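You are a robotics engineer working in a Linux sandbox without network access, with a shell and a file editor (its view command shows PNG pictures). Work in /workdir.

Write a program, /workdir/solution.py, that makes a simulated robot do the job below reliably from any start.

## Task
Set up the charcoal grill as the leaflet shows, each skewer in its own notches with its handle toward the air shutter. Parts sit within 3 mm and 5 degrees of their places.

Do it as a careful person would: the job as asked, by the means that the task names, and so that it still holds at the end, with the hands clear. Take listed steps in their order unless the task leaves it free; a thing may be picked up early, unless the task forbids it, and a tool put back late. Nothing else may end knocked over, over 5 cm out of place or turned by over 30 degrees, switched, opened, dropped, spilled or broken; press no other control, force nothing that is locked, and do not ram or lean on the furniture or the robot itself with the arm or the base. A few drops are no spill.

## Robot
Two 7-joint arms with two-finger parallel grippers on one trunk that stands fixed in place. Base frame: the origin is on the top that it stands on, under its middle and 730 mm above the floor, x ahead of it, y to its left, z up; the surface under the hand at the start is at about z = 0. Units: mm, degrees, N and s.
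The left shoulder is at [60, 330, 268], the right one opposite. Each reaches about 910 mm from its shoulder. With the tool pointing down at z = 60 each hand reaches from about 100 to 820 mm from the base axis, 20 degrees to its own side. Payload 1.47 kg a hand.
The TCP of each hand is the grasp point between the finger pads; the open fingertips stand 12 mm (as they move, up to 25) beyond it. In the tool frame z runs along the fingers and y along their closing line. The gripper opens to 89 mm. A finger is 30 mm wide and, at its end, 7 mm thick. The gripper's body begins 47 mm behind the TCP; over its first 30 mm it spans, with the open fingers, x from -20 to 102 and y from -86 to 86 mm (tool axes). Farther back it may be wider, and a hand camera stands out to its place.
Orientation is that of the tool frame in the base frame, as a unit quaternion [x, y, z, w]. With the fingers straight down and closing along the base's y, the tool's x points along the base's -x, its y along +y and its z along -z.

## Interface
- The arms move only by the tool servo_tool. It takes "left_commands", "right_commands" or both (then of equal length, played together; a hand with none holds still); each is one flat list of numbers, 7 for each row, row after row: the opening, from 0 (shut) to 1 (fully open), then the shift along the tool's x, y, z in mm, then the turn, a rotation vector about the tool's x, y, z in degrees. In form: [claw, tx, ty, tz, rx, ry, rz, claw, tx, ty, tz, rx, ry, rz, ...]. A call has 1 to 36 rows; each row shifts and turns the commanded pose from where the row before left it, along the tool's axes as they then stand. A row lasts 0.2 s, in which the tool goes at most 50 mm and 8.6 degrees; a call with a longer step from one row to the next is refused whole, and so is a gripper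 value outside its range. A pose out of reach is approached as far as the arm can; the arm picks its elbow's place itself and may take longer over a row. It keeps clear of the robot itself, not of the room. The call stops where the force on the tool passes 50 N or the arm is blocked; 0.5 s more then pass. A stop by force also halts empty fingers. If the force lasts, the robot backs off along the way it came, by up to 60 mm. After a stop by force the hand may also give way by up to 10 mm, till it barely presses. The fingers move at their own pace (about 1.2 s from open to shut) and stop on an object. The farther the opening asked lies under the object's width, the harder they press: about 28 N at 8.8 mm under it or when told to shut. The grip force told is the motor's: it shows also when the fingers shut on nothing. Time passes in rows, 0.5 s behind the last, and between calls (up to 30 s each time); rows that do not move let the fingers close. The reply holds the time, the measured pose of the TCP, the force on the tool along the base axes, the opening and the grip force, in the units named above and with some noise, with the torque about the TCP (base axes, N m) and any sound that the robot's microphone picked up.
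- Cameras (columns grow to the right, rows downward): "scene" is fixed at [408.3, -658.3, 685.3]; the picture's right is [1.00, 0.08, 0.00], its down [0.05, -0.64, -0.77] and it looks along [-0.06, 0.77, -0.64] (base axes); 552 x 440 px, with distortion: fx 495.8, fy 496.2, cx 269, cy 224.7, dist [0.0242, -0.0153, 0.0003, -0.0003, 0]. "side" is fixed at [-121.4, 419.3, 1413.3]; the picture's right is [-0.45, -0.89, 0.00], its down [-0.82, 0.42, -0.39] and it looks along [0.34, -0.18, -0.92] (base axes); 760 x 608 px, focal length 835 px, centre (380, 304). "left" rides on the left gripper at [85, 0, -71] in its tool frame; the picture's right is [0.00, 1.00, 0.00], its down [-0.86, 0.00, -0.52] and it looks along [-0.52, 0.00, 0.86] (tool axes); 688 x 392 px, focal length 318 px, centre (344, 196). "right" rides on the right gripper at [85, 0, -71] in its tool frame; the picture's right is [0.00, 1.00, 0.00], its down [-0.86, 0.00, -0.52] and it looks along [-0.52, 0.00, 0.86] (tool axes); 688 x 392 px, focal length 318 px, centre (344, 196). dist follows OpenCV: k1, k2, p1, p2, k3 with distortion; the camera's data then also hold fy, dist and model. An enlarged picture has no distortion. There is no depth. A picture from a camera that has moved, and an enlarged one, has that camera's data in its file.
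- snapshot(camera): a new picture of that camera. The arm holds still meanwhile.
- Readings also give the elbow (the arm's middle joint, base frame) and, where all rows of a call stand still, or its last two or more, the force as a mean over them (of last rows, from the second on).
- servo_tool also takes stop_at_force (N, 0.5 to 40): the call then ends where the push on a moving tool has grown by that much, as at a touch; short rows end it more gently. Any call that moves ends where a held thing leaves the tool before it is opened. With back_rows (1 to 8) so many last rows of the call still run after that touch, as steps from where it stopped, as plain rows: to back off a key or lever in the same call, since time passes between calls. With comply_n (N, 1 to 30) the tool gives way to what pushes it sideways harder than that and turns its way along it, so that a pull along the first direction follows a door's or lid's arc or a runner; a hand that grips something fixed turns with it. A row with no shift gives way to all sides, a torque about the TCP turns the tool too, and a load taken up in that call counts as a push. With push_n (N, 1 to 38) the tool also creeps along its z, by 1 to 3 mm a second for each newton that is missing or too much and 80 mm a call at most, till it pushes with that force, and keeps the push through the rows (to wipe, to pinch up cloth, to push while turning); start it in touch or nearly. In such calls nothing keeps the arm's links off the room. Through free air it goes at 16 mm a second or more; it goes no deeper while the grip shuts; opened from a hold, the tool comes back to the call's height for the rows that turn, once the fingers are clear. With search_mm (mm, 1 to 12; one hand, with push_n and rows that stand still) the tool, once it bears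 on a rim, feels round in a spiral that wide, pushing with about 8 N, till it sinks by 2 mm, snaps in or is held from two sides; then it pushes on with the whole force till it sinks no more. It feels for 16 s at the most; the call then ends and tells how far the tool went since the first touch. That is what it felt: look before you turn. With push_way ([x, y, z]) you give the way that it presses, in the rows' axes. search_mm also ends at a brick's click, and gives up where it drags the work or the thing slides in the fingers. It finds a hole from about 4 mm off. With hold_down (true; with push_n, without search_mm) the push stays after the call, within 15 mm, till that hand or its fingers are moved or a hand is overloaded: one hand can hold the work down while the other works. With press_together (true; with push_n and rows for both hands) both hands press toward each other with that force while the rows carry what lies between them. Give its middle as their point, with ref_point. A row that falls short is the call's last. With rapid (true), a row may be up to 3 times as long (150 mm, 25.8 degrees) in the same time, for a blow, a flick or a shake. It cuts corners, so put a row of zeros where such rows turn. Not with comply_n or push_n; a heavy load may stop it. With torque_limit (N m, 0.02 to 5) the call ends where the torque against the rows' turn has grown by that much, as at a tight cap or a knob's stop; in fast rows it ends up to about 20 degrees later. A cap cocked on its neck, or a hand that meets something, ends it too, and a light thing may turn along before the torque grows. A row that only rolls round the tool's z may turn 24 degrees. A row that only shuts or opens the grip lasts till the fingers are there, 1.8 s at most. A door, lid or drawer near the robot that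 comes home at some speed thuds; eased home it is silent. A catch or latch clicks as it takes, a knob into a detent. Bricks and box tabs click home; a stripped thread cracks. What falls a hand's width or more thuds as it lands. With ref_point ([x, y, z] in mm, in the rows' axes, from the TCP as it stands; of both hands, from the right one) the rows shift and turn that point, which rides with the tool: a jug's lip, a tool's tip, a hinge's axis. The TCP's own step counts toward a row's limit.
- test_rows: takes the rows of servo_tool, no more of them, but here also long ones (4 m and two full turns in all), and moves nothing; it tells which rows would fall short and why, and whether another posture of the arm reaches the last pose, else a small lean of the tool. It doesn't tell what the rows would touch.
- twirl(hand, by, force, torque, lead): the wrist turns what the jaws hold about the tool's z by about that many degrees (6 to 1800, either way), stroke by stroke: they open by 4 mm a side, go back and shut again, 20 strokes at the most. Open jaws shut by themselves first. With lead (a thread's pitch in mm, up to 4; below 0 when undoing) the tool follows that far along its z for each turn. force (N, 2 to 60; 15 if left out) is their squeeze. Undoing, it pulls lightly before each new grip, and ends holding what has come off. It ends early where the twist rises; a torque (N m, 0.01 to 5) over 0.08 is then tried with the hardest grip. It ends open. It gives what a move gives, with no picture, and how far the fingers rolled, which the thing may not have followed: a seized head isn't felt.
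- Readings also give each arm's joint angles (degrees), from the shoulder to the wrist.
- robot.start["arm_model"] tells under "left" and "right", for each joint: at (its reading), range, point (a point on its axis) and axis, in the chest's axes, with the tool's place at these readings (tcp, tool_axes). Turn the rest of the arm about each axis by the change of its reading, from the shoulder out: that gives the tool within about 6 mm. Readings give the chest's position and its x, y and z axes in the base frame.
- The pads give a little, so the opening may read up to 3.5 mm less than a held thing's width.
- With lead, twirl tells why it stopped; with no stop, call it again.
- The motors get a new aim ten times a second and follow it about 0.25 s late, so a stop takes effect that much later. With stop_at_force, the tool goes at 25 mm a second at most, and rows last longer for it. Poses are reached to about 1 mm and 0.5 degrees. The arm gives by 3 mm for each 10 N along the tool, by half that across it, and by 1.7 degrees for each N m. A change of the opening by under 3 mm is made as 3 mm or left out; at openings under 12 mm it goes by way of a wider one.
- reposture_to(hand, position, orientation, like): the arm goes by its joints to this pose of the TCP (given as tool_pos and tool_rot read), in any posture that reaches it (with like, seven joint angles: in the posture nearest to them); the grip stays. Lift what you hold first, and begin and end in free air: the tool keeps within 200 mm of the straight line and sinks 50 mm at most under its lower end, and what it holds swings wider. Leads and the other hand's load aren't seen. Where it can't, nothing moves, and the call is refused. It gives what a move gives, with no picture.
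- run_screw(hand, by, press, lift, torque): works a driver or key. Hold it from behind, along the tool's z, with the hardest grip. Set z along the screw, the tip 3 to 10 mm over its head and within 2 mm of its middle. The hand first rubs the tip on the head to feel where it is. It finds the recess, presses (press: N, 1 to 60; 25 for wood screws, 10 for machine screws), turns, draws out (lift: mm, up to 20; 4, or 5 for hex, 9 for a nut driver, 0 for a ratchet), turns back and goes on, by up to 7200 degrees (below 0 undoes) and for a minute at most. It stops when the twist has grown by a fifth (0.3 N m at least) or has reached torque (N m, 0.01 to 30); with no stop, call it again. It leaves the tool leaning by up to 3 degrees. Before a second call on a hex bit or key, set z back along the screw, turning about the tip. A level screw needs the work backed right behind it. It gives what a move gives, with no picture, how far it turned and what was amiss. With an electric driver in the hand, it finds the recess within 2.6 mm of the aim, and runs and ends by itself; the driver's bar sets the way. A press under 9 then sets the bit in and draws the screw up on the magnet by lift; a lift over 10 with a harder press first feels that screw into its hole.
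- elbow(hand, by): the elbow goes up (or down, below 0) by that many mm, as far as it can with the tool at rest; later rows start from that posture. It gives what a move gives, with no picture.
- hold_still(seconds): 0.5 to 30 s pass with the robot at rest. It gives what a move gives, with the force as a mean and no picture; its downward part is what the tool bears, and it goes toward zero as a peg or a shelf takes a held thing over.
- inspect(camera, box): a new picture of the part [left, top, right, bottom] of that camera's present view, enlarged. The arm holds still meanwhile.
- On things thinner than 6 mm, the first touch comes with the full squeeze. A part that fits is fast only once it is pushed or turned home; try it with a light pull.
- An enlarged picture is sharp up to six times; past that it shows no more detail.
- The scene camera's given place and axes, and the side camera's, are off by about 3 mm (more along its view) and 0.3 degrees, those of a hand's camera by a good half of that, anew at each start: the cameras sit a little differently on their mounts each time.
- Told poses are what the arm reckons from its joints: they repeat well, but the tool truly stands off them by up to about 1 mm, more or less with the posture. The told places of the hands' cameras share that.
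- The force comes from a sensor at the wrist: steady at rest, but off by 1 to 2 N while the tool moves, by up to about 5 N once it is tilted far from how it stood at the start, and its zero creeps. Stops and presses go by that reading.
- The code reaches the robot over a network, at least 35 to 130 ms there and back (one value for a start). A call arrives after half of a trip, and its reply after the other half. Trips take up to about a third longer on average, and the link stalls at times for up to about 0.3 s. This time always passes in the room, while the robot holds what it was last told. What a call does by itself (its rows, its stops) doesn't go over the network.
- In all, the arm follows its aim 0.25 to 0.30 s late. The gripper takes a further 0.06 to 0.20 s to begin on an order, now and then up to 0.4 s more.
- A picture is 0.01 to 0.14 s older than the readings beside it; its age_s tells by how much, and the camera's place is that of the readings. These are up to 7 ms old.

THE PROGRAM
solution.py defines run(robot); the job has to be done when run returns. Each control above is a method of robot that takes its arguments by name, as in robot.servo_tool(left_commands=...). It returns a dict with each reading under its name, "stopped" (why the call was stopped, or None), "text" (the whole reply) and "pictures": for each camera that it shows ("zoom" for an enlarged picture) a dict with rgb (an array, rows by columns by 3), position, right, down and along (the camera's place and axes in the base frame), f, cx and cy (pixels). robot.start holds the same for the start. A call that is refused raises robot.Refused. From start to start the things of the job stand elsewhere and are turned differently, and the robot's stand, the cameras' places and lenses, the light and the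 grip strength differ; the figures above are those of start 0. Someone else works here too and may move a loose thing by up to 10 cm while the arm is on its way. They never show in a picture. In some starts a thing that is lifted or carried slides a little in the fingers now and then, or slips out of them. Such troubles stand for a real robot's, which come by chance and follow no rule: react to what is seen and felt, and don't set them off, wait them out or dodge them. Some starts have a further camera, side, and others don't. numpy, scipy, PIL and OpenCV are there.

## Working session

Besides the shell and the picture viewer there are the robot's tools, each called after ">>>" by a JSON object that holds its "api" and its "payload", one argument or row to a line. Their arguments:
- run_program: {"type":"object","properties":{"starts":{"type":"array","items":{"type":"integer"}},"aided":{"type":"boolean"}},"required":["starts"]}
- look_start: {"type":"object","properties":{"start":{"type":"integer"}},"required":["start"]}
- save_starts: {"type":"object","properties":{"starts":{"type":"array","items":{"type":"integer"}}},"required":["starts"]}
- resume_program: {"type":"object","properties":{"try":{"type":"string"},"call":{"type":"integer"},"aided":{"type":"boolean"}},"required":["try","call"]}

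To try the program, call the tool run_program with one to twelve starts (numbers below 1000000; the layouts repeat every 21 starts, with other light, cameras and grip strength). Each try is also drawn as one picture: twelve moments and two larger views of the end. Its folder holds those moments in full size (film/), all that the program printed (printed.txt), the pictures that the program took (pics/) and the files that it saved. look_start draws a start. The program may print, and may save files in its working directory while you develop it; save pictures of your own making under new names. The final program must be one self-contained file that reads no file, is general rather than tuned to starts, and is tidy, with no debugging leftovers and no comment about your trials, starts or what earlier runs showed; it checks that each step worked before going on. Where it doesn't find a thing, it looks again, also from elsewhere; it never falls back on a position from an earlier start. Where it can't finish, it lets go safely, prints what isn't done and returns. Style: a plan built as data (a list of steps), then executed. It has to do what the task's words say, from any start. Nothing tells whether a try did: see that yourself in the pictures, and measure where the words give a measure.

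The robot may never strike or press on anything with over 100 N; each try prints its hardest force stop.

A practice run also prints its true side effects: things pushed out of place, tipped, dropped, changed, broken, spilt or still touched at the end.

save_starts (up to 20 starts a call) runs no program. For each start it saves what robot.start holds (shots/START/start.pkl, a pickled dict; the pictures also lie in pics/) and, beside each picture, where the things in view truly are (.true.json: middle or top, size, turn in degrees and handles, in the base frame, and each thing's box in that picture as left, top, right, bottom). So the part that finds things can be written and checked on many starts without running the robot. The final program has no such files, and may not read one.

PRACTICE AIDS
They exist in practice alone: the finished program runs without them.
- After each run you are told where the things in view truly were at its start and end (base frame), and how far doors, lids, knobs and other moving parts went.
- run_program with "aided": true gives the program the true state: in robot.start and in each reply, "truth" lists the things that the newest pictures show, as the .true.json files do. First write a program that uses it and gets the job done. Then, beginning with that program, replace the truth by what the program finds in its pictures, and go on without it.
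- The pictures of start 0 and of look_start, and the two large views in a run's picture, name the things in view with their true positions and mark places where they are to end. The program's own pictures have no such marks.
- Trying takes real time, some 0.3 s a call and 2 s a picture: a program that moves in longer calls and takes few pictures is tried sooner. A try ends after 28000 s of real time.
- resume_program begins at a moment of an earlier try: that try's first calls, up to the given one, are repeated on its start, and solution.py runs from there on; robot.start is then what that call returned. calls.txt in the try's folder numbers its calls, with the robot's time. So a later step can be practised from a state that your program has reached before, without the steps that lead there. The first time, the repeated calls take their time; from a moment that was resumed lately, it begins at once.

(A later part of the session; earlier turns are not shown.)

```bash
cd /workdir; cat src/d_vision.py src/d_search.py
```

```text
# ---------------------------------------------------------------- pictures

class Picture:
    """A hand camera's picture, with the tool's pose and what of the gripper is in the way."""

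    def __init__(self, shot, tool, opening, mount):
        rgb = shot['rgb'].astype(np.float32)
        self.tool, self.mount = tool, mount
        self.fingers = finger_boxes(opening) + [0, 0, 0, 2, 2, 2, 0]
        self.f, self.centre = shot['f'], np.array([shot['cx'], shot['cy']]) - 0.5
        self.size = np.array(rgb.shape[1::-1])
        tone = cv2.GaussianBlur(np.sqrt(255 * rgb), (0, 0), 0.7)
        self.tone = 2 * tone - tone.mean(-1, keepdims=True)
        logs = np.log(cv2.GaussianBlur(rgb, (0, 0), 0.7) + 4)
        self.colour = np.dstack([logs.mean(-1), logs[..., 0] - logs[..., 1], logs[..., 1] - logs[..., 2]])

    def balance(self, table):
        """Makes the colours relative to the table's, whose brightness follows the camera's exposure."""
        self.colour -= table
        some = self.colour[::4, ::4].reshape(-1, 3)
        some = some[(np.abs(some) < [0.6, 0.035, 0.035]).all(1), 0]
        self.colour[..., 0] -= np.percentile(np.r_[some, np.zeros(500)], 60)

    @property
    def pose(self):
        return self.tool @ self.mount

    def pixels(self, points):
        """Where points of the base frame fall in the picture, and how far ahead of the camera they are."""
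        local = apply(inv(self.pose), points)
        depth = np.maximum(local[..., 2], 1)
        return local[..., :2] / depth[..., None] * self.f + self.centre, depth

    def on_level(self, pixels, z):
        """The x and y at which the sight lines through the pixels reach a height."""
        rays = np.c_[(pixels - self.centre) / self.f, np.ones(len(pixels))] @ self.pose[:3, :3].T
        return self.pose[:2, 3] + rays[:, :2] * (z - self.pose[2, 3]) / np.minimum(rays[:, 2:], -0.01)

    @cached_property
    def edge_pixels(self):
        """The pixels on edges, with the edges' directions and strengths."""
        dx, dy = (cv2.Sobel(self.tone, -1, *order) / 4 for order in ((1, 0), (0, 1)))
        xx, yy, xy = ((a * b).sum(-1) for a, b in ((dx, dx), (dy, dy), (dx, dy)))
        slope, turn = np.sqrt(xx + yy), np.arctan2(2 * xy, xx - yy) / 2
        pixels, normals = np.dstack(np.meshgrid(*map(np.arange, self.size))), np.dstack([np.cos(turn), np.sin(turn)])
        crest = (slope > 8) & (slope >= sample(slope, pixels + normals)) & (slope > sample(slope, pixels - normals))
        return pixels[crest], normals[crest][:, ::-1] * [1, -1], (slope[crest] - 5) / (slope[crest] + 15)

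    def sees(self, points, screens=()):
        """Which of the points are in the picture, hidden neither by the fingers nor by the screens (poses and boxes)."""
        pixels, depth = self.pixels(points)
        seen = (depth > 25) & (pixels > 3).all(1) & (pixels < self.size - 4).all(1)
        for T, boxes in [(self.tool, self.fingers), *screens]:
            back = inv(T)
            seen[seen] = ~hidden_by(boxes, apply(back, points[seen]), apply(back, self.pose[:3, 3]))
        return seen


def sample(image, pixels):
    pixels = pixels.astype(np.float32)
    return cv2.remap(image, pixels[..., 0], pixels[..., 1], cv2.INTER_LINEAR, borderMode=cv2.BORDER_REPLICATE)


class Traces:
    """What a picture shows across each visible edge sample of a shape, up to reach mm to either side."""

    def __init__(self, picture, shape, T, screens, reach, most=2000, across=None):
        eye = picture.pose[:3, 3]
        points, sides, shows = shape.outline(apply(inv(T), eye))
        points, sides, along = apply(T, points), sides @ T[:3, :3].T, shape.edges[:, 3:6] @ T[:3, :3].T
        shows &= np.abs((unit(points - eye) * along).sum(1)) < 0.97
        if across is not None:
            shows &= np.abs(along @ across) < 0.8
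        shows[shows] = picture.sees(points[shows], screens)
        self.index = np.flatnonzero(shows)[::1 + shows.sum() // most]
        self.points, self.sides = points[self.index], sides[self.index]
        if len(self.index) == 0:
            return
        pixels = picture.pixels(self.points)[0]
        tangents = unit(picture.pixels(self.points + 0.1 * along[self.index])[0] - pixels)
        normals = tangents[:, ::-1] * [1, -1]
        gain = ((picture.pixels(self.points + 0.1 * self.sides)[0] - pixels) * normals).sum(1) * 10
        normals *= np.sign(gain)[:, None]
        self.pixels, self.normals, self.step = pixels, normals, 0.5 / np.abs(gain)      # mm per half pixel
        self.half = int(reach / np.median(self.step)) + 4
        steps = np.arange(-self.half - 3, self.half + 4) / 2
        lines = pixels[:, None] + steps[:, None] * normals[:, None]
        tone = sum(sample(picture.tone, lines + shift * tangents[:, None]) for shift in (-1.5, 0, 1.5)) / 3
        slope = norm(tone[:, 4:] - tone[:, :-4], axis=-1)
        before, here, after = slope[:, :-2], slope[:, 1:-1], slope[:, 2:]
        inside = likeness(sample(picture.colour, lines[:, :-6]), shape.colours[self.index, None])
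        strength = np.maximum(here - 3, 0) / (here + 10) * (0.3 + 0.7 * inside)
        self.peaks = np.where((here >= before) & (here > after), strength, 0)
        fine = (before - after) / (2 * np.minimum(before - 2 * here + after, -1e-6))
        self.offsets = (np.arange(-self.half, self.half + 1) + np.clip(fine, -0.5, 0.5)) * self.step[:, None]

    def rates(self, about):
        """How far each sample moves outward, in mm, for each mm and degree that the shape moves in the frame about."""
        sides = self.sides @ about[:3, :3]
        return np.c_[sides, np.radians(np.cross(apply(inv(about), self.points), sides))]

    def support(self, shifts, tolerance):
        """For each column of shifts (mm), the sum of the edge strengths found that near to the samples."""
        ramp = np.arange(self.peaks.shape[1]) * (self.step / (tolerance + 3 * self.step))[:, None]
        field = np.maximum(np.maximum.accumulate(self.peaks + ramp, 1) - ramp,
                           np.maximum.accumulate((self.peaks - ramp)[:, ::-1], 1)[:, ::-1] + ramp)
        columns = np.clip(shifts / self.step[:, None] + (self.half + 0.5), 0, 2 * self.half).astype(int)
        return np.take_along_axis(field, columns, 1).sum(0)

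    def nearest(self, tolerance):
        """For each sample, how far out the best edge near it lies, how strong that is, and its weight in a fit."""
        width = (tolerance + 2 * self.step)[:, None]
        votes = self.peaks / (1 + (self.offsets / width) ** 2) ** 2
        rows, best = np.arange(len(votes)), votes.argmax(1)
        return self.offsets[rows, best], votes[rows, best], votes[rows, best] / (1 + (4 * self.step) ** 2)


def fit(shape, T, pictures, spread, screens=(), about=None):
    """Moves a shape from T onto its edges in the pictures. spread holds the likely error in the frame about.

    Returns the pose, the strength of its edges all round (0 to 1) and how many edge samples were in view."""
    about = pose(T[:3, 3]) if about is None else about
    spread, moved, random = np.array(spread, float), np.zeros(6), np.random.default_rng(0)
    size = np.median(norm(apply(inv(about) @ T, shape.edges[:, :3]), axis=1))
    doubt = max(spread[:3].max(), np.radians(spread[3:]).max() * size)

    def placed():
        return about @ nudge(moved) @ inv(about) @ T

    def traces(reach, most):
        found = [Traces(p, shape, placed(), screens, reach, most) for p in pictures]
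        return [t for t in found if len(t.index)]

    for scale in (1.0, 0.3) if doubt > 2.5 else (1.0,):
        found = traces(3 * doubt * scale, 60 + 400 // len(pictures))
        count, best = sum(len(t.index) for t in found), np.zeros(6)
        for share in (scale, scale / 2, scale / 4) if count else ():
            tries = best + np.vstack([np.zeros(6), random.normal(size=(700, 6)) * spread * share])
            score = sum(t.support(t.rates(about) @ tries.T, doubt * share) for t in found) / count
            best = tries[np.argmax(score - 0.003 * (((moved + tries) / spread) ** 2).sum(1))]
        moved += best
    for tolerance in (1.0, 0.6, 0.4, 0.4):
        found = traces(2.0, 2000)
        if not found:
            return T, 0.0, 0
        rates = np.vstack([t.rates(about) for t in found])
        errors, votes, weights = np.hstack([t.nearest(tolerance) for t in found])
        normal = rates.T @ (weights[:, None] * rates) + np.diag(spread ** -2)
        moved += np.linalg.solve(normal, rates.T @ (weights * errors) - moved / spread ** 2)
    sectors = shape.sectors[np.concatenate([t.index for t in found])]
    counts = np.bincount(sectors)
    strengths = np.bincount(sectors, votes) / np.maximum(counts, 1)
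    return placed(), math.exp(np.average(np.log(strengths + 0.02), weights=counts / (counts + 8))), len(votes)


def slid(shape, T, pictures, screens, reach):
    """Slides a shape lengthwise, by up to reach mm, to where the edges across it fit best."""
    way = T[:3, np.ptp(shape.points, axis=0).argmax()]
    shifts = np.arange(-reach, reach + 0.1, 0.5)
    found = [Traces(p, shape, T, screens, reach, across=way) for p in pictures]
    score = sum(t.support(np.outer(t.sides @ way, shifts), 0.7) for t in found if len(t.index)) + 1e-3
    return pose(way * shifts[np.argmax(score * (1 - 0.1 * np.abs(shifts) / reach))]) @ T


def colour_match(shape, T, pictures, screens):
    """How well the shape's faces have their colours in the pictures (0 to 1), and the most of them that one shows."""
    points, scores, most = apply(T, shape.faces), [[0]], 0
    for picture in pictures:
        facing = shape.facing(apply(inv(T), picture.pose[:3, 3]))
        seen = np.flatnonzero(facing)[picture.sees(points[facing], screens)]
        if len(seen):
            colours = sample(picture.colour, picture.pixels(points[seen])[0][None])[0]
            scores.append(likeness(colours, shape.face_colours[seen]))
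            most = max(most, len(seen) / facing.sum())
    return np.concatenate(scores).mean(), most


class Chart:
    """What some pictures show of a region besides the known things, as maps from above at any height."""

    CELL, WAYS = 4, 12

    def __init__(self, pictures, low, high, known=()):
        self.pictures, self.known, self.low = pictures, known, np.array(low, float)
        xs, ys = (np.arange(a, b, self.CELL) for a, b in zip(low, high))
        self.grid = np.stack(np.meshgrid(xs, ys, [0.0], indexing='ij'), -1)[:, :, 0]
        self.seen, self.maps = {}, {}

    def weights(self, z):
        """How much each picture counts in each cell at this height."""
        if z not in self.seen:
            coarse = self.grid[1::3, 1::3] + z * Z
            screens = solids(thing for thing in self.known if thing.kind.tall)
            self.seen[z] = [p.sees(coarse.reshape(-1, 3), screens).reshape(coarse.shape[:2]) for p in self.pictures]
        seen = np.array([cv2.resize(np.float32(s), self.grid.shape[1::-1]) for s in self.seen[z]])
        return zip(self.pictures, seen / (seen.sum(0) + 0.4))

    @cached_property
    def strange_edges(self):
        """For each picture, the edge pixels that belong to none of the known things."""
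        strange = {}
        for picture in self.pictures:
            mask = np.zeros(picture.size, np.uint8)
            for thing in self.known:
                points, _, shows = thing.kind.shape.outline(apply(inv(thing.pose), picture.pose[:3, 3]))
                points = apply(thing.pose, points[shows])
                mask[tuple(np.rint(picture.pixels(points[picture.sees(points)])[0]).astype(int).T)] = 1
            free = cv2.dilate(mask, None)[tuple(picture.edge_pixels[0].T)] == 0
            strange[picture] = [values[free] for values in picture.edge_pixels]
        return strange

    def edges(self, z):
        """For each direction, the map of the edges that run that way."""
        if z not in self.maps:
            total = 0
            for picture, weight in self.weights(z):
                pixels, tangents, strengths = self.strange_edges[picture]
                points = picture.on_level(pixels, z)
                ways = picture.on_level(pixels + tangents, z) - points
                ways = np.rint(np.arctan2(ways[:, 1], ways[:, 0]) / np.pi * self.WAYS).astype(int) % self.WAYS
                cells = np.rint((points - self.low) / self.CELL).astype(int)
                inside = (cells >= 0).all(1) & (cells < weight.shape).all(1)
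                layer = np.zeros((*weight.shape, self.WAYS), np.float32)
                np.maximum.at(layer, (*cells[inside].T, ways[inside]), strengths[inside])
                layer = np.maximum(layer, 0.7 * np.maximum(np.roll(layer, 1, 2), np.roll(layer, -1, 2)))
                total = total + weight[..., None] * np.maximum(layer, 0.7 * cv2.dilate(layer, None))
            self.maps[z] = np.moveaxis(total - 0.5 * cv2.blur(total, (9, 9)), 2, 0).copy()
        return self.maps[z]

    def colour(self, z, index):
        """The map of a colour of the palette."""
        if (z, index) not in self.maps:
            points = self.grid + z * Z
            self.maps[z, index] = sum(weight * likeness(sample(p.colour, p.pixels(points)[0]), index) for p, weight in self.weights(z))
        return self.maps[z, index]

    def total(self, marks, yaw):
        """With a thing's origin in each cell and at this yaw, the mean of the maps under its marks."""
        rows, columns = self.grid.shape[:2]
        total, turn = np.zeros((rows, columns), np.float32), pose(z=yaw)[:2, :2] / self.CELL
        for point, way, colour in marks:
            i, j = np.rint(turn @ point[:2]).astype(int)
            z = 6 * round(point[2] / 6)
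            if abs(i) < rows and abs(j) < columns:
                layer = self.colour(z, colour) if way is None else self.edges(z)[round((way + yaw) / 180 * self.WAYS) % self.WAYS]
                total[max(-i, 0):rows + min(-i, 0), max(-j, 0):columns + min(-j, 0)] += (
                    layer[max(i, 0):rows + min(i, 0), max(j, 0):columns + min(j, 0)])
        return total / max(len(marks), 1)

    def gaps(self, z, obstacles):
        """How far each cell at this height is from the obstacles."""
        coarse = self.grid[1::3, 1::3] + z * Z
        gaps = clearance(obstacles, coarse.reshape(-1, 1, 3), enough=100.0).reshape(coarse.shape[:2])
        return cv2.resize(gaps, self.grid.shape[1::-1])

    def candidates(self, kind, rest, allowed):
        """The best few ground poses in the allowed cells for a thing lying as rest, each with its score."""
        edges, faces, beside = top_view(kind.shape, rest)
        size = max(norm(point[:2]) for point, *_ in edges)
        period = 180 if len(kind.twins) > 1 and np.allclose(rest[:3, :3], np.eye(3)) else 360
        yaws = np.linspace(0, period, int(period * np.clip(size / 400, 1 / 6, 1 / 2.5)), endpoint=False)
        peaks, found = [], []
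        for yaw in yaws:
            tint = np.maximum(self.total(faces, yaw) - 0.5 * self.total(beside, yaw), 0)
            score = self.total(edges, yaw) * np.sqrt(cv2.dilate(tint, None) + 0.02) * allowed
            for _ in range(4):
                i, j = np.unravel_index(score.argmax(), score.shape)
                peaks.append((score[i, j], self.grid[i, j], yaw))
                score[max(i - 5, 0):i + 6, max(j - 5, 0):j + 6] = -1
        for peak in sorted(peaks, key=lambda peak: -peak[0]):
            if len(found) < 8 and all(norm(peak[1] - at) > 22 or 30 < (peak[2] - yaw) % period < period - 30 for _, at, yaw in found):
                found.append(peak)
        return [(score, pose(at, z=yaw)) for score, at, yaw in found]


def top_view(shape, T):
    """What to look for from above, as (point, heading, colour): the edges, the faces, and spots just beside the shape."""
    def some(rows, count):
        return np.random.default_rng(0).permutation(np.flatnonzero(rows))[:count]

    eye = apply(inv(T), T[:3, 3] + 2000 * Z)
    points, sides, shows = shape.outline(eye)
    points, sides, ways = apply(T, points), sides @ T[:3, :3].T, shape.edges[:, 3:6] @ T[:3, :3].T
    shows &= np.abs(ways[:, 2]) < 0.6
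    beside = points + 7 * sides
    outside = shows & ~hidden_by(shape.boxes, apply(inv(T), beside - 300 * Z), eye, 3)
    colour = np.bincount(shape.face_colours).argmax()
    return ([(points[i], heading(ways[i]), None) for i in some(shows, 50)],
            [(apply(T, shape.faces[i]), None, shape.face_colours[i]) for i in some(shape.facing(eye), 25)],
            [(beside[i], None, colour) for i in some(outside, 15)])


def has_room(kind, T, others):
    """Whether a thing can lie like that: on something, not inside anything, and not in the place of one of its kind."""
    gap = clearance([TABLE, *solids(others)], apply(T, kind.shape.faces)[None])[0]
    middle = apply(T, kind.shape.faces.mean(0))[None, None]
    return -4 < gap < 13 and clearance(solids(t for t in others if t.kind is kind), middle)[0] > 5


def measure(shape, T, pictures, spread, others, about=None):
    """Fits a thing's shape to the pictures. Returns its pose, how sure that is and how much of it shows (both 0 to 1)."""
    T, strength, count = fit(shape, T, pictures, spread, solids(others), about)
    tint, share = colour_match(shape, T, pictures, solids(others))
    if DEBUG: DEBUG.append((strength, count, tint, share, T))  #D
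    return T, strength * count / (count + 15) * math.sqrt(tint), share


def find(kind, pictures, low, high, others, supports=()):
    """The pose in a region, on the table or on a support, in which a thing fits the pictures best, and how sure it is."""
    options = []
    for level in {0}.union(*(thing.kind.levels for thing in supports)):
        under = [thing for thing in supports if level in thing.kind.levels]
        chart = Chart(pictures, low, high, [thing for thing in others if thing not in under])
        allowed = (chart.gaps(level + 3, solids(chart.known)) > 0) & (chart.gaps(level, solids(under) or [TABLE]) < 40)
        options += [(score, raised(ground, level), rest) for rest in kind.rests if allowed.any()
                    for score, ground in chart.candidates(kind, raised(rest, level), allowed)]
    options = sorted((o for o in options if has_room(kind, o[1] @ o[2], others)), key=lambda option: -option[0])

    def measured(ground, rest):
        spread = (2.5, 2.5, 2.5 if kind.grasps else 0.5, *kind.wobble, 1.5)
        T, sureness, _ = measure(kind.shape, ground @ rest, pictures, spread, others, ground @ pose(rest[2, 3] * Z))
        return sureness, T @ inv(rest), rest

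    def best(count):
        return sorted(found, key=lambda option: -option[0])[:count]

    found = [measured(ground, rest) for score, ground, rest in options[:8] if score > 0.55 * options[0][0]]
    for _, ground, rest in best(2):
        found.append(measured(slid(kind.shape, ground @ rest, pictures, solids(others), 35) @ inv(rest), rest))
    for _, ground, rest in best(1) if len(kind.twins) == 1 else ():
        found.append(measured(ground @ HALF_TURN, rest))
    return next(((ground @ rest, sureness) for sureness, ground, rest in best(1)), (None, 0.0))


def table_colour(pictures):
    grid = np.stack(np.meshgrid(np.arange(100, 700, 10), np.arange(-400, 520, 10), [0]), -1).reshape(-1, 3)
    return np.median(np.vstack([sample(p.colour, p.pixels(grid[p.sees(grid)])[0][None])[0]
                                for p in pictures]), 0)


def table_ends(pictures):
    """The y of the table's right and left end."""
    chart = Chart(pictures, (150, -1000), (700, 1100))
    ys = chart.grid[0, :, 1]
    shown = sum(weight for _, weight in chart.weights(0)).sum(0)
    covered = np.cumsum(np.clip(chart.colour(0, 0).sum(0) - 0.2 * shown - 1, -10, 10))
    return ys[covered[ys < 0].argmin()], ys[covered.argmax()]


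def camera_mount(pictures):
    """Where a camera sits on its tool, from the open fingers in its pictures."""
    start, views = pose(-CAMERA[:3, 3]), [copy.copy(picture) for picture in pictures]
    for picture in views:
        picture.tool, picture.fingers = start, picture.fingers[:0]
    return inv(fit(finger_shape(), start, views, (1.3, 1.3, 1.3, 0.15, 0.15, 0.15), about=AS_IS)[0]) @ start @ CAMERA
```

```bash
cd /workdir; cat src/f_body.py src/g_scene.py
```

```text
# ---------------------------------------------------------------- moving

# The arms travel above the low air, where a thing may have been moved to, and until the leaflet is found, above the far air.
LOW_AIR = (AS_IS, np.array([box((130, 760), 900, (0, 135))]))
FAR_AIR = (AS_IS, np.array([box((480, 760), 900, (0, 280))]))


class Trouble(Exception):
    """A try at a step went wrong; the step can be tried again."""


class Dropped(Trouble):
    pass


class Hand:
    """One arm with its gripper and its camera."""

    def __init__(self, name, start):
        self.name, self.side = name, 1 if name == 'left' else -1
        self.arm = Arm(start['arm_model'][name], np.array(start['chest position']))
        self.mount, self.table_colour = CAMERA, None
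        self.asked = FULL_OPENING
        self.load = self.grasp = self.grip = None       # the thing held, by which grasp, and its pose in the tool frame
        self.read(start)

    def read(self, reply):
        self.tool = frame(reply[self.name + '_tool_pos'], *Rotation.from_quat(reply[self.name + '_tool_rot']).as_matrix().T)
        self.joints = np.array(reply[self.name + '_joint angles'])
        self.opening, self.squeeze = reply[self.name + '_grip_width'], reply[self.name + '_grip_force']
        self.force, self.moment = np.array(reply[self.name + '_ft_force']), np.array(reply[self.name + '_moment'])
        if self.load:
            self.load.pose = self.tool @ self.grip

    def grips(self, grasp):
        return grasp.width / 2 < self.opening < grasp.width + 3 and self.squeeze > 1


class Body:
    """Moves the two arms clear of each other, the room and the things."""

    def __init__(self, robot):
        self.robot = robot
        self.hands = [Hand(name, robot.start) for name in ('left', 'right')]
        self.things = []
        self.walls = [(AS_IS, np.array([box((760, 1000), 2000, (0, 1500)), box(1000, (715, 1000), (0, 1500))]))]
        self.keep_off = [LOW_AIR, FAR_AIR]

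    def other(self, hand):
        return next(other for other in self.hands if other is not hand)

    def holder(self, thing):
        return next((hand for hand in self.hands if hand.load is thing), None)

    def call(self, control, **arguments):
        """Calls a control of the robot and takes in its readings. Returns why it was stopped, or None."""
        reply = getattr(self.robot, control)(**arguments)
        for hand in self.hands:
            hand.read(reply)
        trace(self, control, arguments, reply)  #D
        for hand in self.hands:
            if hand.load and (not hand.grips(hand.grasp) or 'left the tool' in (reply['stopped'] or '')):
                thing, hand.load = hand.load, None
                raise Dropped(f'the {thing.name} slipped out of the fingers')
        return reply['stopped']

    def gaps(self, hand, joints, opening, other_joints=None, ignoring=(), avoiding=()):
        """For each posture, how far the gripper with its load and the arm are from the things, and both from the other arm."""
        other = self.other(hand)
        obstacles = [TABLE, TRUNK, other.arm.column, *self.walls, *avoiding,
                     *solids(thing for thing in self.things if thing is not hand.load and thing not in ignoring)]
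        points, radii = hand_points(round(opening))
        if hand.load and hand.load not in ignoring:
            carried = apply(hand.grip, hand.load.kind.shape.points)
            points, radii = np.vstack([points, carried]), np.r_[radii, np.zeros(len(carried))]
        tools, balls, sizes = hand.arm.link_spheres(joints)
        other_tool, other_balls, _ = other.arm.link_spheres(other.joints if other_joints is None else other_joints)
        obstacles.append((other_tool[0], np.array([box((-60, 110), 88, (-150, 25))])))
        points = apply(tools, points)
        return np.array([clearance(obstacles + [hand.arm.column], points, radii), clearance(obstacles, balls, sizes),
                         np.minimum(ball_gaps(points[:, ::5], 10, other_balls[0], sizes), ball_gaps(balls, sizes, other_balls[0], sizes))])

    def room(self, hand, joints):
        """For each posture on a journey, the least distance from everything."""
        return self.gaps(hand, joints, hand.opening, avoiding=self.keep_off).min(0)

    def route(self, hand, goal):
        """The postures of the shortest free way that is found to the goal posture, or None."""
        @lru_cache(None)
        def free(a, b):
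            steps = np.linspace(a, b, int(np.abs(np.subtract(b, a)).max() / 3) + 2)
            gaps = self.room(hand, steps)
            ramp = np.arange(len(steps)) * 2
            return (gaps >= np.minimum(np.minimum(gaps[0] + ramp, gaps[-1] + ramp[::-1]) - 2.5, 18)).all()

        def higher(joints):
            tool = hand.arm.forward(joints)[0][0]
            postures, strains = hand.arm.solve([raised(tool, by) for by in (70, 150, 250)], joints)
            folded = [np.r_[joints[0], lean, 0, bend, 0, 180 - lean - bend, joints[6]] for lean, bend in FOLDED]
            return [tuple(q) for q in (joints, *postures[strains < np.inf], *folded)]

        if free(tuple(hand.joints), tuple(goal)):
            return [goal]
        starts, ends = higher(hand.joints), higher(goal)
        ways = [(starts[0], a, b, ends[0]) for a in starts for b in ends]
        ways += [(starts[0], tuple(np.add(a, b) / 2), ends[0]) for a, b in zip(starts[:0:-1], ends[:0:-1])]
        for way in sorted(ways, key=lambda way: norm(np.diff(way, axis=0) * EFFORT, axis=1).sum()):
            if all(self.room(hand, q)[0] > 18 for q in way[1:-1] if q not in (way[0], way[-1])) and all(map(free, way, way[1:])):
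                return [np.array(b) for a, b in zip(way, way[1:]) if a != b]
        return None

    def travel(self, hand, goal, joints=None):
        """Takes the tool to a pose by way of free air, in the given posture or the usual one."""
        if joints is None:
            joints, strain = (values[0] for values in hand.arm.solve(goal))
            if strain == np.inf:
                raise Trouble(f'the {hand.name} arm does not reach there')
        way = self.route(hand, joints)
        if way is None:
            raise Trouble(f'the {hand.name} arm has no free way')
        stations = []
        for a, b in zip([hand.joints, *way], way):
            stations += list(np.linspace(a, b, int(np.abs((b - a) * EFFORT).max() / 60) + 2)[1:])
        for station in stations:
            T = goal if station is stations[-1] else hand.arm.forward(station)[0][0]
            try:
                stopped = self.call('reposture_to', hand=hand.name, position=T[:3, 3].tolist(), like=station.tolist(),
                                    orientation=Rotation.from_matrix(T[:3, :3]).as_quat().tolist())
            except self.robot.Refused as e:
                note('refused', e)  #D
                stopped = self.follow(hand, [*hand.arm.forward(np.linspace(hand.joints, station, 8)[1:-1])[0], T])
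            if stopped:
                raise Trouble(f'the {hand.name} arm was stopped on its way: {stopped}')

    def follow(self, hand, poses, step=20.0, **options):
        """Moves the tool along straight lines through the poses, step mm a row. Returns why it was stopped, or None."""
        rows = []
        before = hand.tool  #D
        for A, B in zip([hand.tool, *poses], poses):
            whole = offset(A, B)
            count = max(1, math.ceil(max(norm(whole[:3]) / step, norm(whole[3:]) / 6)))
            between = [A @ nudge(whole * i / count) for i in range(count + 1)]
            rows += [[hand.asked / FULL_OPENING, *offset(a, b)] for a, b in zip(between, between[1:])]
        for first in range(0, len(rows), 36):
            stopped = self.call('servo_tool', **{hand.name + '_commands': np.ravel(rows[first:first + 36]).tolist()}, **options)
            landed(hand, before, poses[-1], stopped, options)  #D
            if stopped:
                return stopped
        return None

    def move(self, hand, goal, step=20.0, **options):
        """Moves the tool straight through what should be free air."""
        stopped = self.follow(hand, [goal], step, **options)
        if stopped:
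            raise Trouble(f'the {hand.name} arm was stopped: {stopped}')
        error = offset(hand.tool, goal)
        if norm(error[:3]) > 4 or norm(error[3:]) > 3:
            raise Trouble(f'the {hand.name} arm falls short')

    def adjust(self, hand, goal):
        """Takes out what is left of the arm's own error."""
        for _ in range(4):
            error = offset(hand.tool, goal)
            if norm(error[:3]) > 0.7 or norm(error[3:]) > 0.3:
                self.move(hand, goal)

    def feel_down(self, hand):
        """Presses the load lightly down and feels round until it sinks in."""
        self.call('servo_tool', **{hand.name + '_commands': [hand.asked / FULL_OPENING, 0, 0, 0, 0, 0, 0] * 3},
                  push_n=4, search_mm=3, push_way=(-hand.tool[2, :3]).tolist())

    def set_fingers(self, hand, opening):
        hand.asked = opening
        self.call('servo_tool', **{hand.name + '_commands': [opening / FULL_OPENING, 0, 0, 0, 0, 0, 0]})

    def parking(self, hand):
        """The posture in which an arm is out of the other one's way and sight."""
        postures = np.array([(hand.arm.sense * hand.side * turn, lean, 0, bend, 0, 180 - lean - bend, hand.joints[6])
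                             for turn, lean, bend in ((105, 0, 85), (100, -25, 115), (50, -25, 115))])
        room = clearance(self.walls, apply(hand.arm.forward(postures)[0], hand_points(FULL_OPENING)[0]))
        return postures[np.argmax(room > 30)]

    def park(self, hand):
        joints = self.parking(hand)
        if np.abs(joints - hand.joints).max() > 10:
            self.travel(hand, hand.arm.forward(joints)[0][0], joints)

    def reach(self, hand, goals, costs):
        """Takes the tool to the one of the goals that costs least, with the way there. Returns its index, or None."""
        joints, strains = hand.arm.solve(goals)
        totals = costs + strains + norm((joints - hand.joints) * EFFORT, axis=1) / 80
        for i in np.argsort(totals)[:25]:
            if totals[i] < np.inf and self.room(hand, joints[i])[0] > 18 and self.route(hand, joints[i]):
                self.travel(hand, goals[i], joints[i])
                return i
        return None


# ---------------------------------------------------------------- keeping track of the things

SURE = 0.16         # a fit with less sureness than this is not trusted
FAINT = 0.09        # with less than this, a thing is not where it was expected
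STATIONS = ((420, -60, 180), (420, 240, 180), (400, 530, 180), (240, 560, 0), (250, 130, 0))    # x, y to the own side, heading


class Eyes:
    """Finds the things with the hand cameras and keeps their poses up to date."""

    def __init__(self, body):
        self.body, self.things = body, body.things
        self.low = self.high = None     # the corners of the table

    def others(self, thing):
        return [other for other in self.things if other is not thing]

    def picture(self, hand):
        self.body.call('hold_still', seconds=0.7)
        picture = Picture(self.body.robot.snapshot(camera=hand.name)['pictures'][hand.name], hand.tool, hand.opening, hand.mount)
        if hand.table_colour is not None:
            picture.balance(hand.table_colour)
        keep(self, hand, picture)  #D
        return picture

    def overview(self, hand):
        """Pictures of the hand's side of the table from high above. The first ones also calibrate its camera."""
        self.body.park(self.body.other(hand))
        pictures = []
        for x, y, toward in STATIONS:
            spot = np.array([x, y * hand.side, 0.0])
            goals = [view(spot + z * Z + out * X, spot, toward + turn) for z in (520, 470) for out in (0, 70) for turn in (0, 30, -30)]
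            if self.body.reach(hand, goals, np.arange(len(goals)) / 2) is not None:
                pictures.append(self.picture(hand))
        if hand.table_colour is None:
            hand.table_colour = table_colour(pictures)
            for picture in pictures:
                picture.balance(hand.table_colour)
            hand.mount = camera_mount(pictures)
            for picture in pictures:
                picture.mount = hand.mount
        return pictures

    def survey(self, wanted):
        """Finds all the things, given as (name, kind, the kind of thing that it may lie on)."""
        pictures = [picture for hand in self.body.hands for picture in self.overview(hand)]
        right, left = table_ends(pictures)
        self.low, self.high = np.array([20, right + 10]), np.array([730, left - 10])
        self.body.walls = [(AS_IS, np.array([box((760, 1000), 2000, (0, 1500)), box(1000, (left + 225, 2000), (0, 1500))]))]
        for name, kind, support in wanted:
            T, sureness = find(kind, pictures, self.low, self.high, self.things, [t for t in self.things if t.kind is support])
            if T is None:
                raise Trouble(f'the {name} is not to be seen')
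            self.things.append(Thing(name, kind, T))
            report(self.things[-1], sureness)  #D
        self.body.keep_off = [LOW_AIR]

    def look(self, hand, point, distance, count=2):
        """Pictures of a point from several directions."""
        self.body.park(self.body.other(hand))
        ways = [(pose(z=toward) @ pose(y=-lean))[:3, 2] for toward in range(0, 360, 30) for lean in (15, 35)]
        towards = np.repeat(range(0, 360, 30), 2)
        goals = [view(point + distance * way, point + 0.12 * distance * pose(z=toward)[:3, 0], toward) for way, toward in zip(ways, towards)]
        tall = [thing for thing in self.things if thing.kind.tall and norm(thing.middle - point) > 60]
        around = point + 50 * np.array([X, -X, Y, -Y, Z / 5])
        costs = np.array([sum(hidden_by(boxes, apply(inv(T), around), apply(inv(T), point + distance * way)).sum()
                              for T, boxes in solids(tall)) for way in ways], float)
        pictures = []
        for _ in range(count):
            chosen = self.body.reach(hand, goals, costs)
            if chosen is not None:
                pictures.append(self.picture(hand))
                costs = costs + 10 * np.maximum(np.dot(ways, ways[chosen]) - 0.75, 0) * 4
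        return pictures

    def shift(self, thing, T):
        """Gives a thing its new pose; what lies in the grill goes with the grill."""
        for other in self.others(thing):
            if thing.kind is GRILL and other.seated:
                other.pose = T @ inv(thing.pose) @ other.pose
        thing.pose = T

    def check(self, thing, pictures, doubt=2.0):
        """Fits a thing about where it is thought to be. Returns its pose, the sureness and how much of it shows."""
        rest = min(thing.kind.rests, key=lambda rest: norm(rest[2, :3] - thing.pose[2, :3]))
        spread = (doubt, doubt, doubt / 2 if thing.kind.grasps else 0.6, *thing.kind.wobble, doubt / 2)
        return measure(thing.kind.shape, thing.pose, pictures, spread, self.others(thing), thing.pose @ inv(rest) @ pose(rest[2, 3] * Z))

    def seek(self, thing, pictures, within):
        """Looks for a thing in the pictures, up to so far from where it was. Returns the sureness."""
        others, reach = self.others(thing), within + thing.kind.radius
        low, high = np.maximum(thing.pose[:2, 3] - reach, self.low), np.minimum(thing.pose[:2, 3] + reach, self.high)
        options = [self.check(thing, pictures)[:2], find(thing.kind, pictures, low, high, others, others if thing.kind.grasps else ())]
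        T, sureness = max(options, key=lambda option: option[1])
        if sureness > SURE:
            self.shift(thing, T)
        report(thing, sureness)  #D
        return sureness

    def review(self, pictures):
        """Checks all the things that the pictures show well, and finds again those that have been moved."""
        for thing in self.things:
            if not thing.seated and not self.body.holder(thing) and max(picture.sees(thing.middle[None])[0] for picture in pictures):
                T, sureness, share = self.check(thing, pictures)
                if share > 0.6 and sureness > SURE:
                    self.shift(thing, T)
                elif share > 0.6:
                    self.seek(thing, pictures, 110)

    def nearest_hand(self, point):
        free = [hand for hand in self.body.hands if not hand.load]
        return min(free, key=lambda hand: abs(norm(point[:2] - hand.arm.shoulder[:2]) - 380))

    def locate(self, thing):
        """Looks at a thing from near by; where it is gone, from higher up, and then over the whole table."""
        for distance, within in ((290, 40), (400, 150)):
            pictures = self.look(self.nearest_hand(thing.middle), thing.middle, distance)
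            if pictures and self.seek(thing, pictures, within) > SURE:
                return self.review(pictures)
        pictures += [picture for hand in self.body.hands if not hand.load for picture in self.overview(hand)]
        self.review(pictures)
        if self.seek(thing, pictures, 2000) <= SURE:
            raise Trouble(f'the {thing.name} is not to be seen')
```

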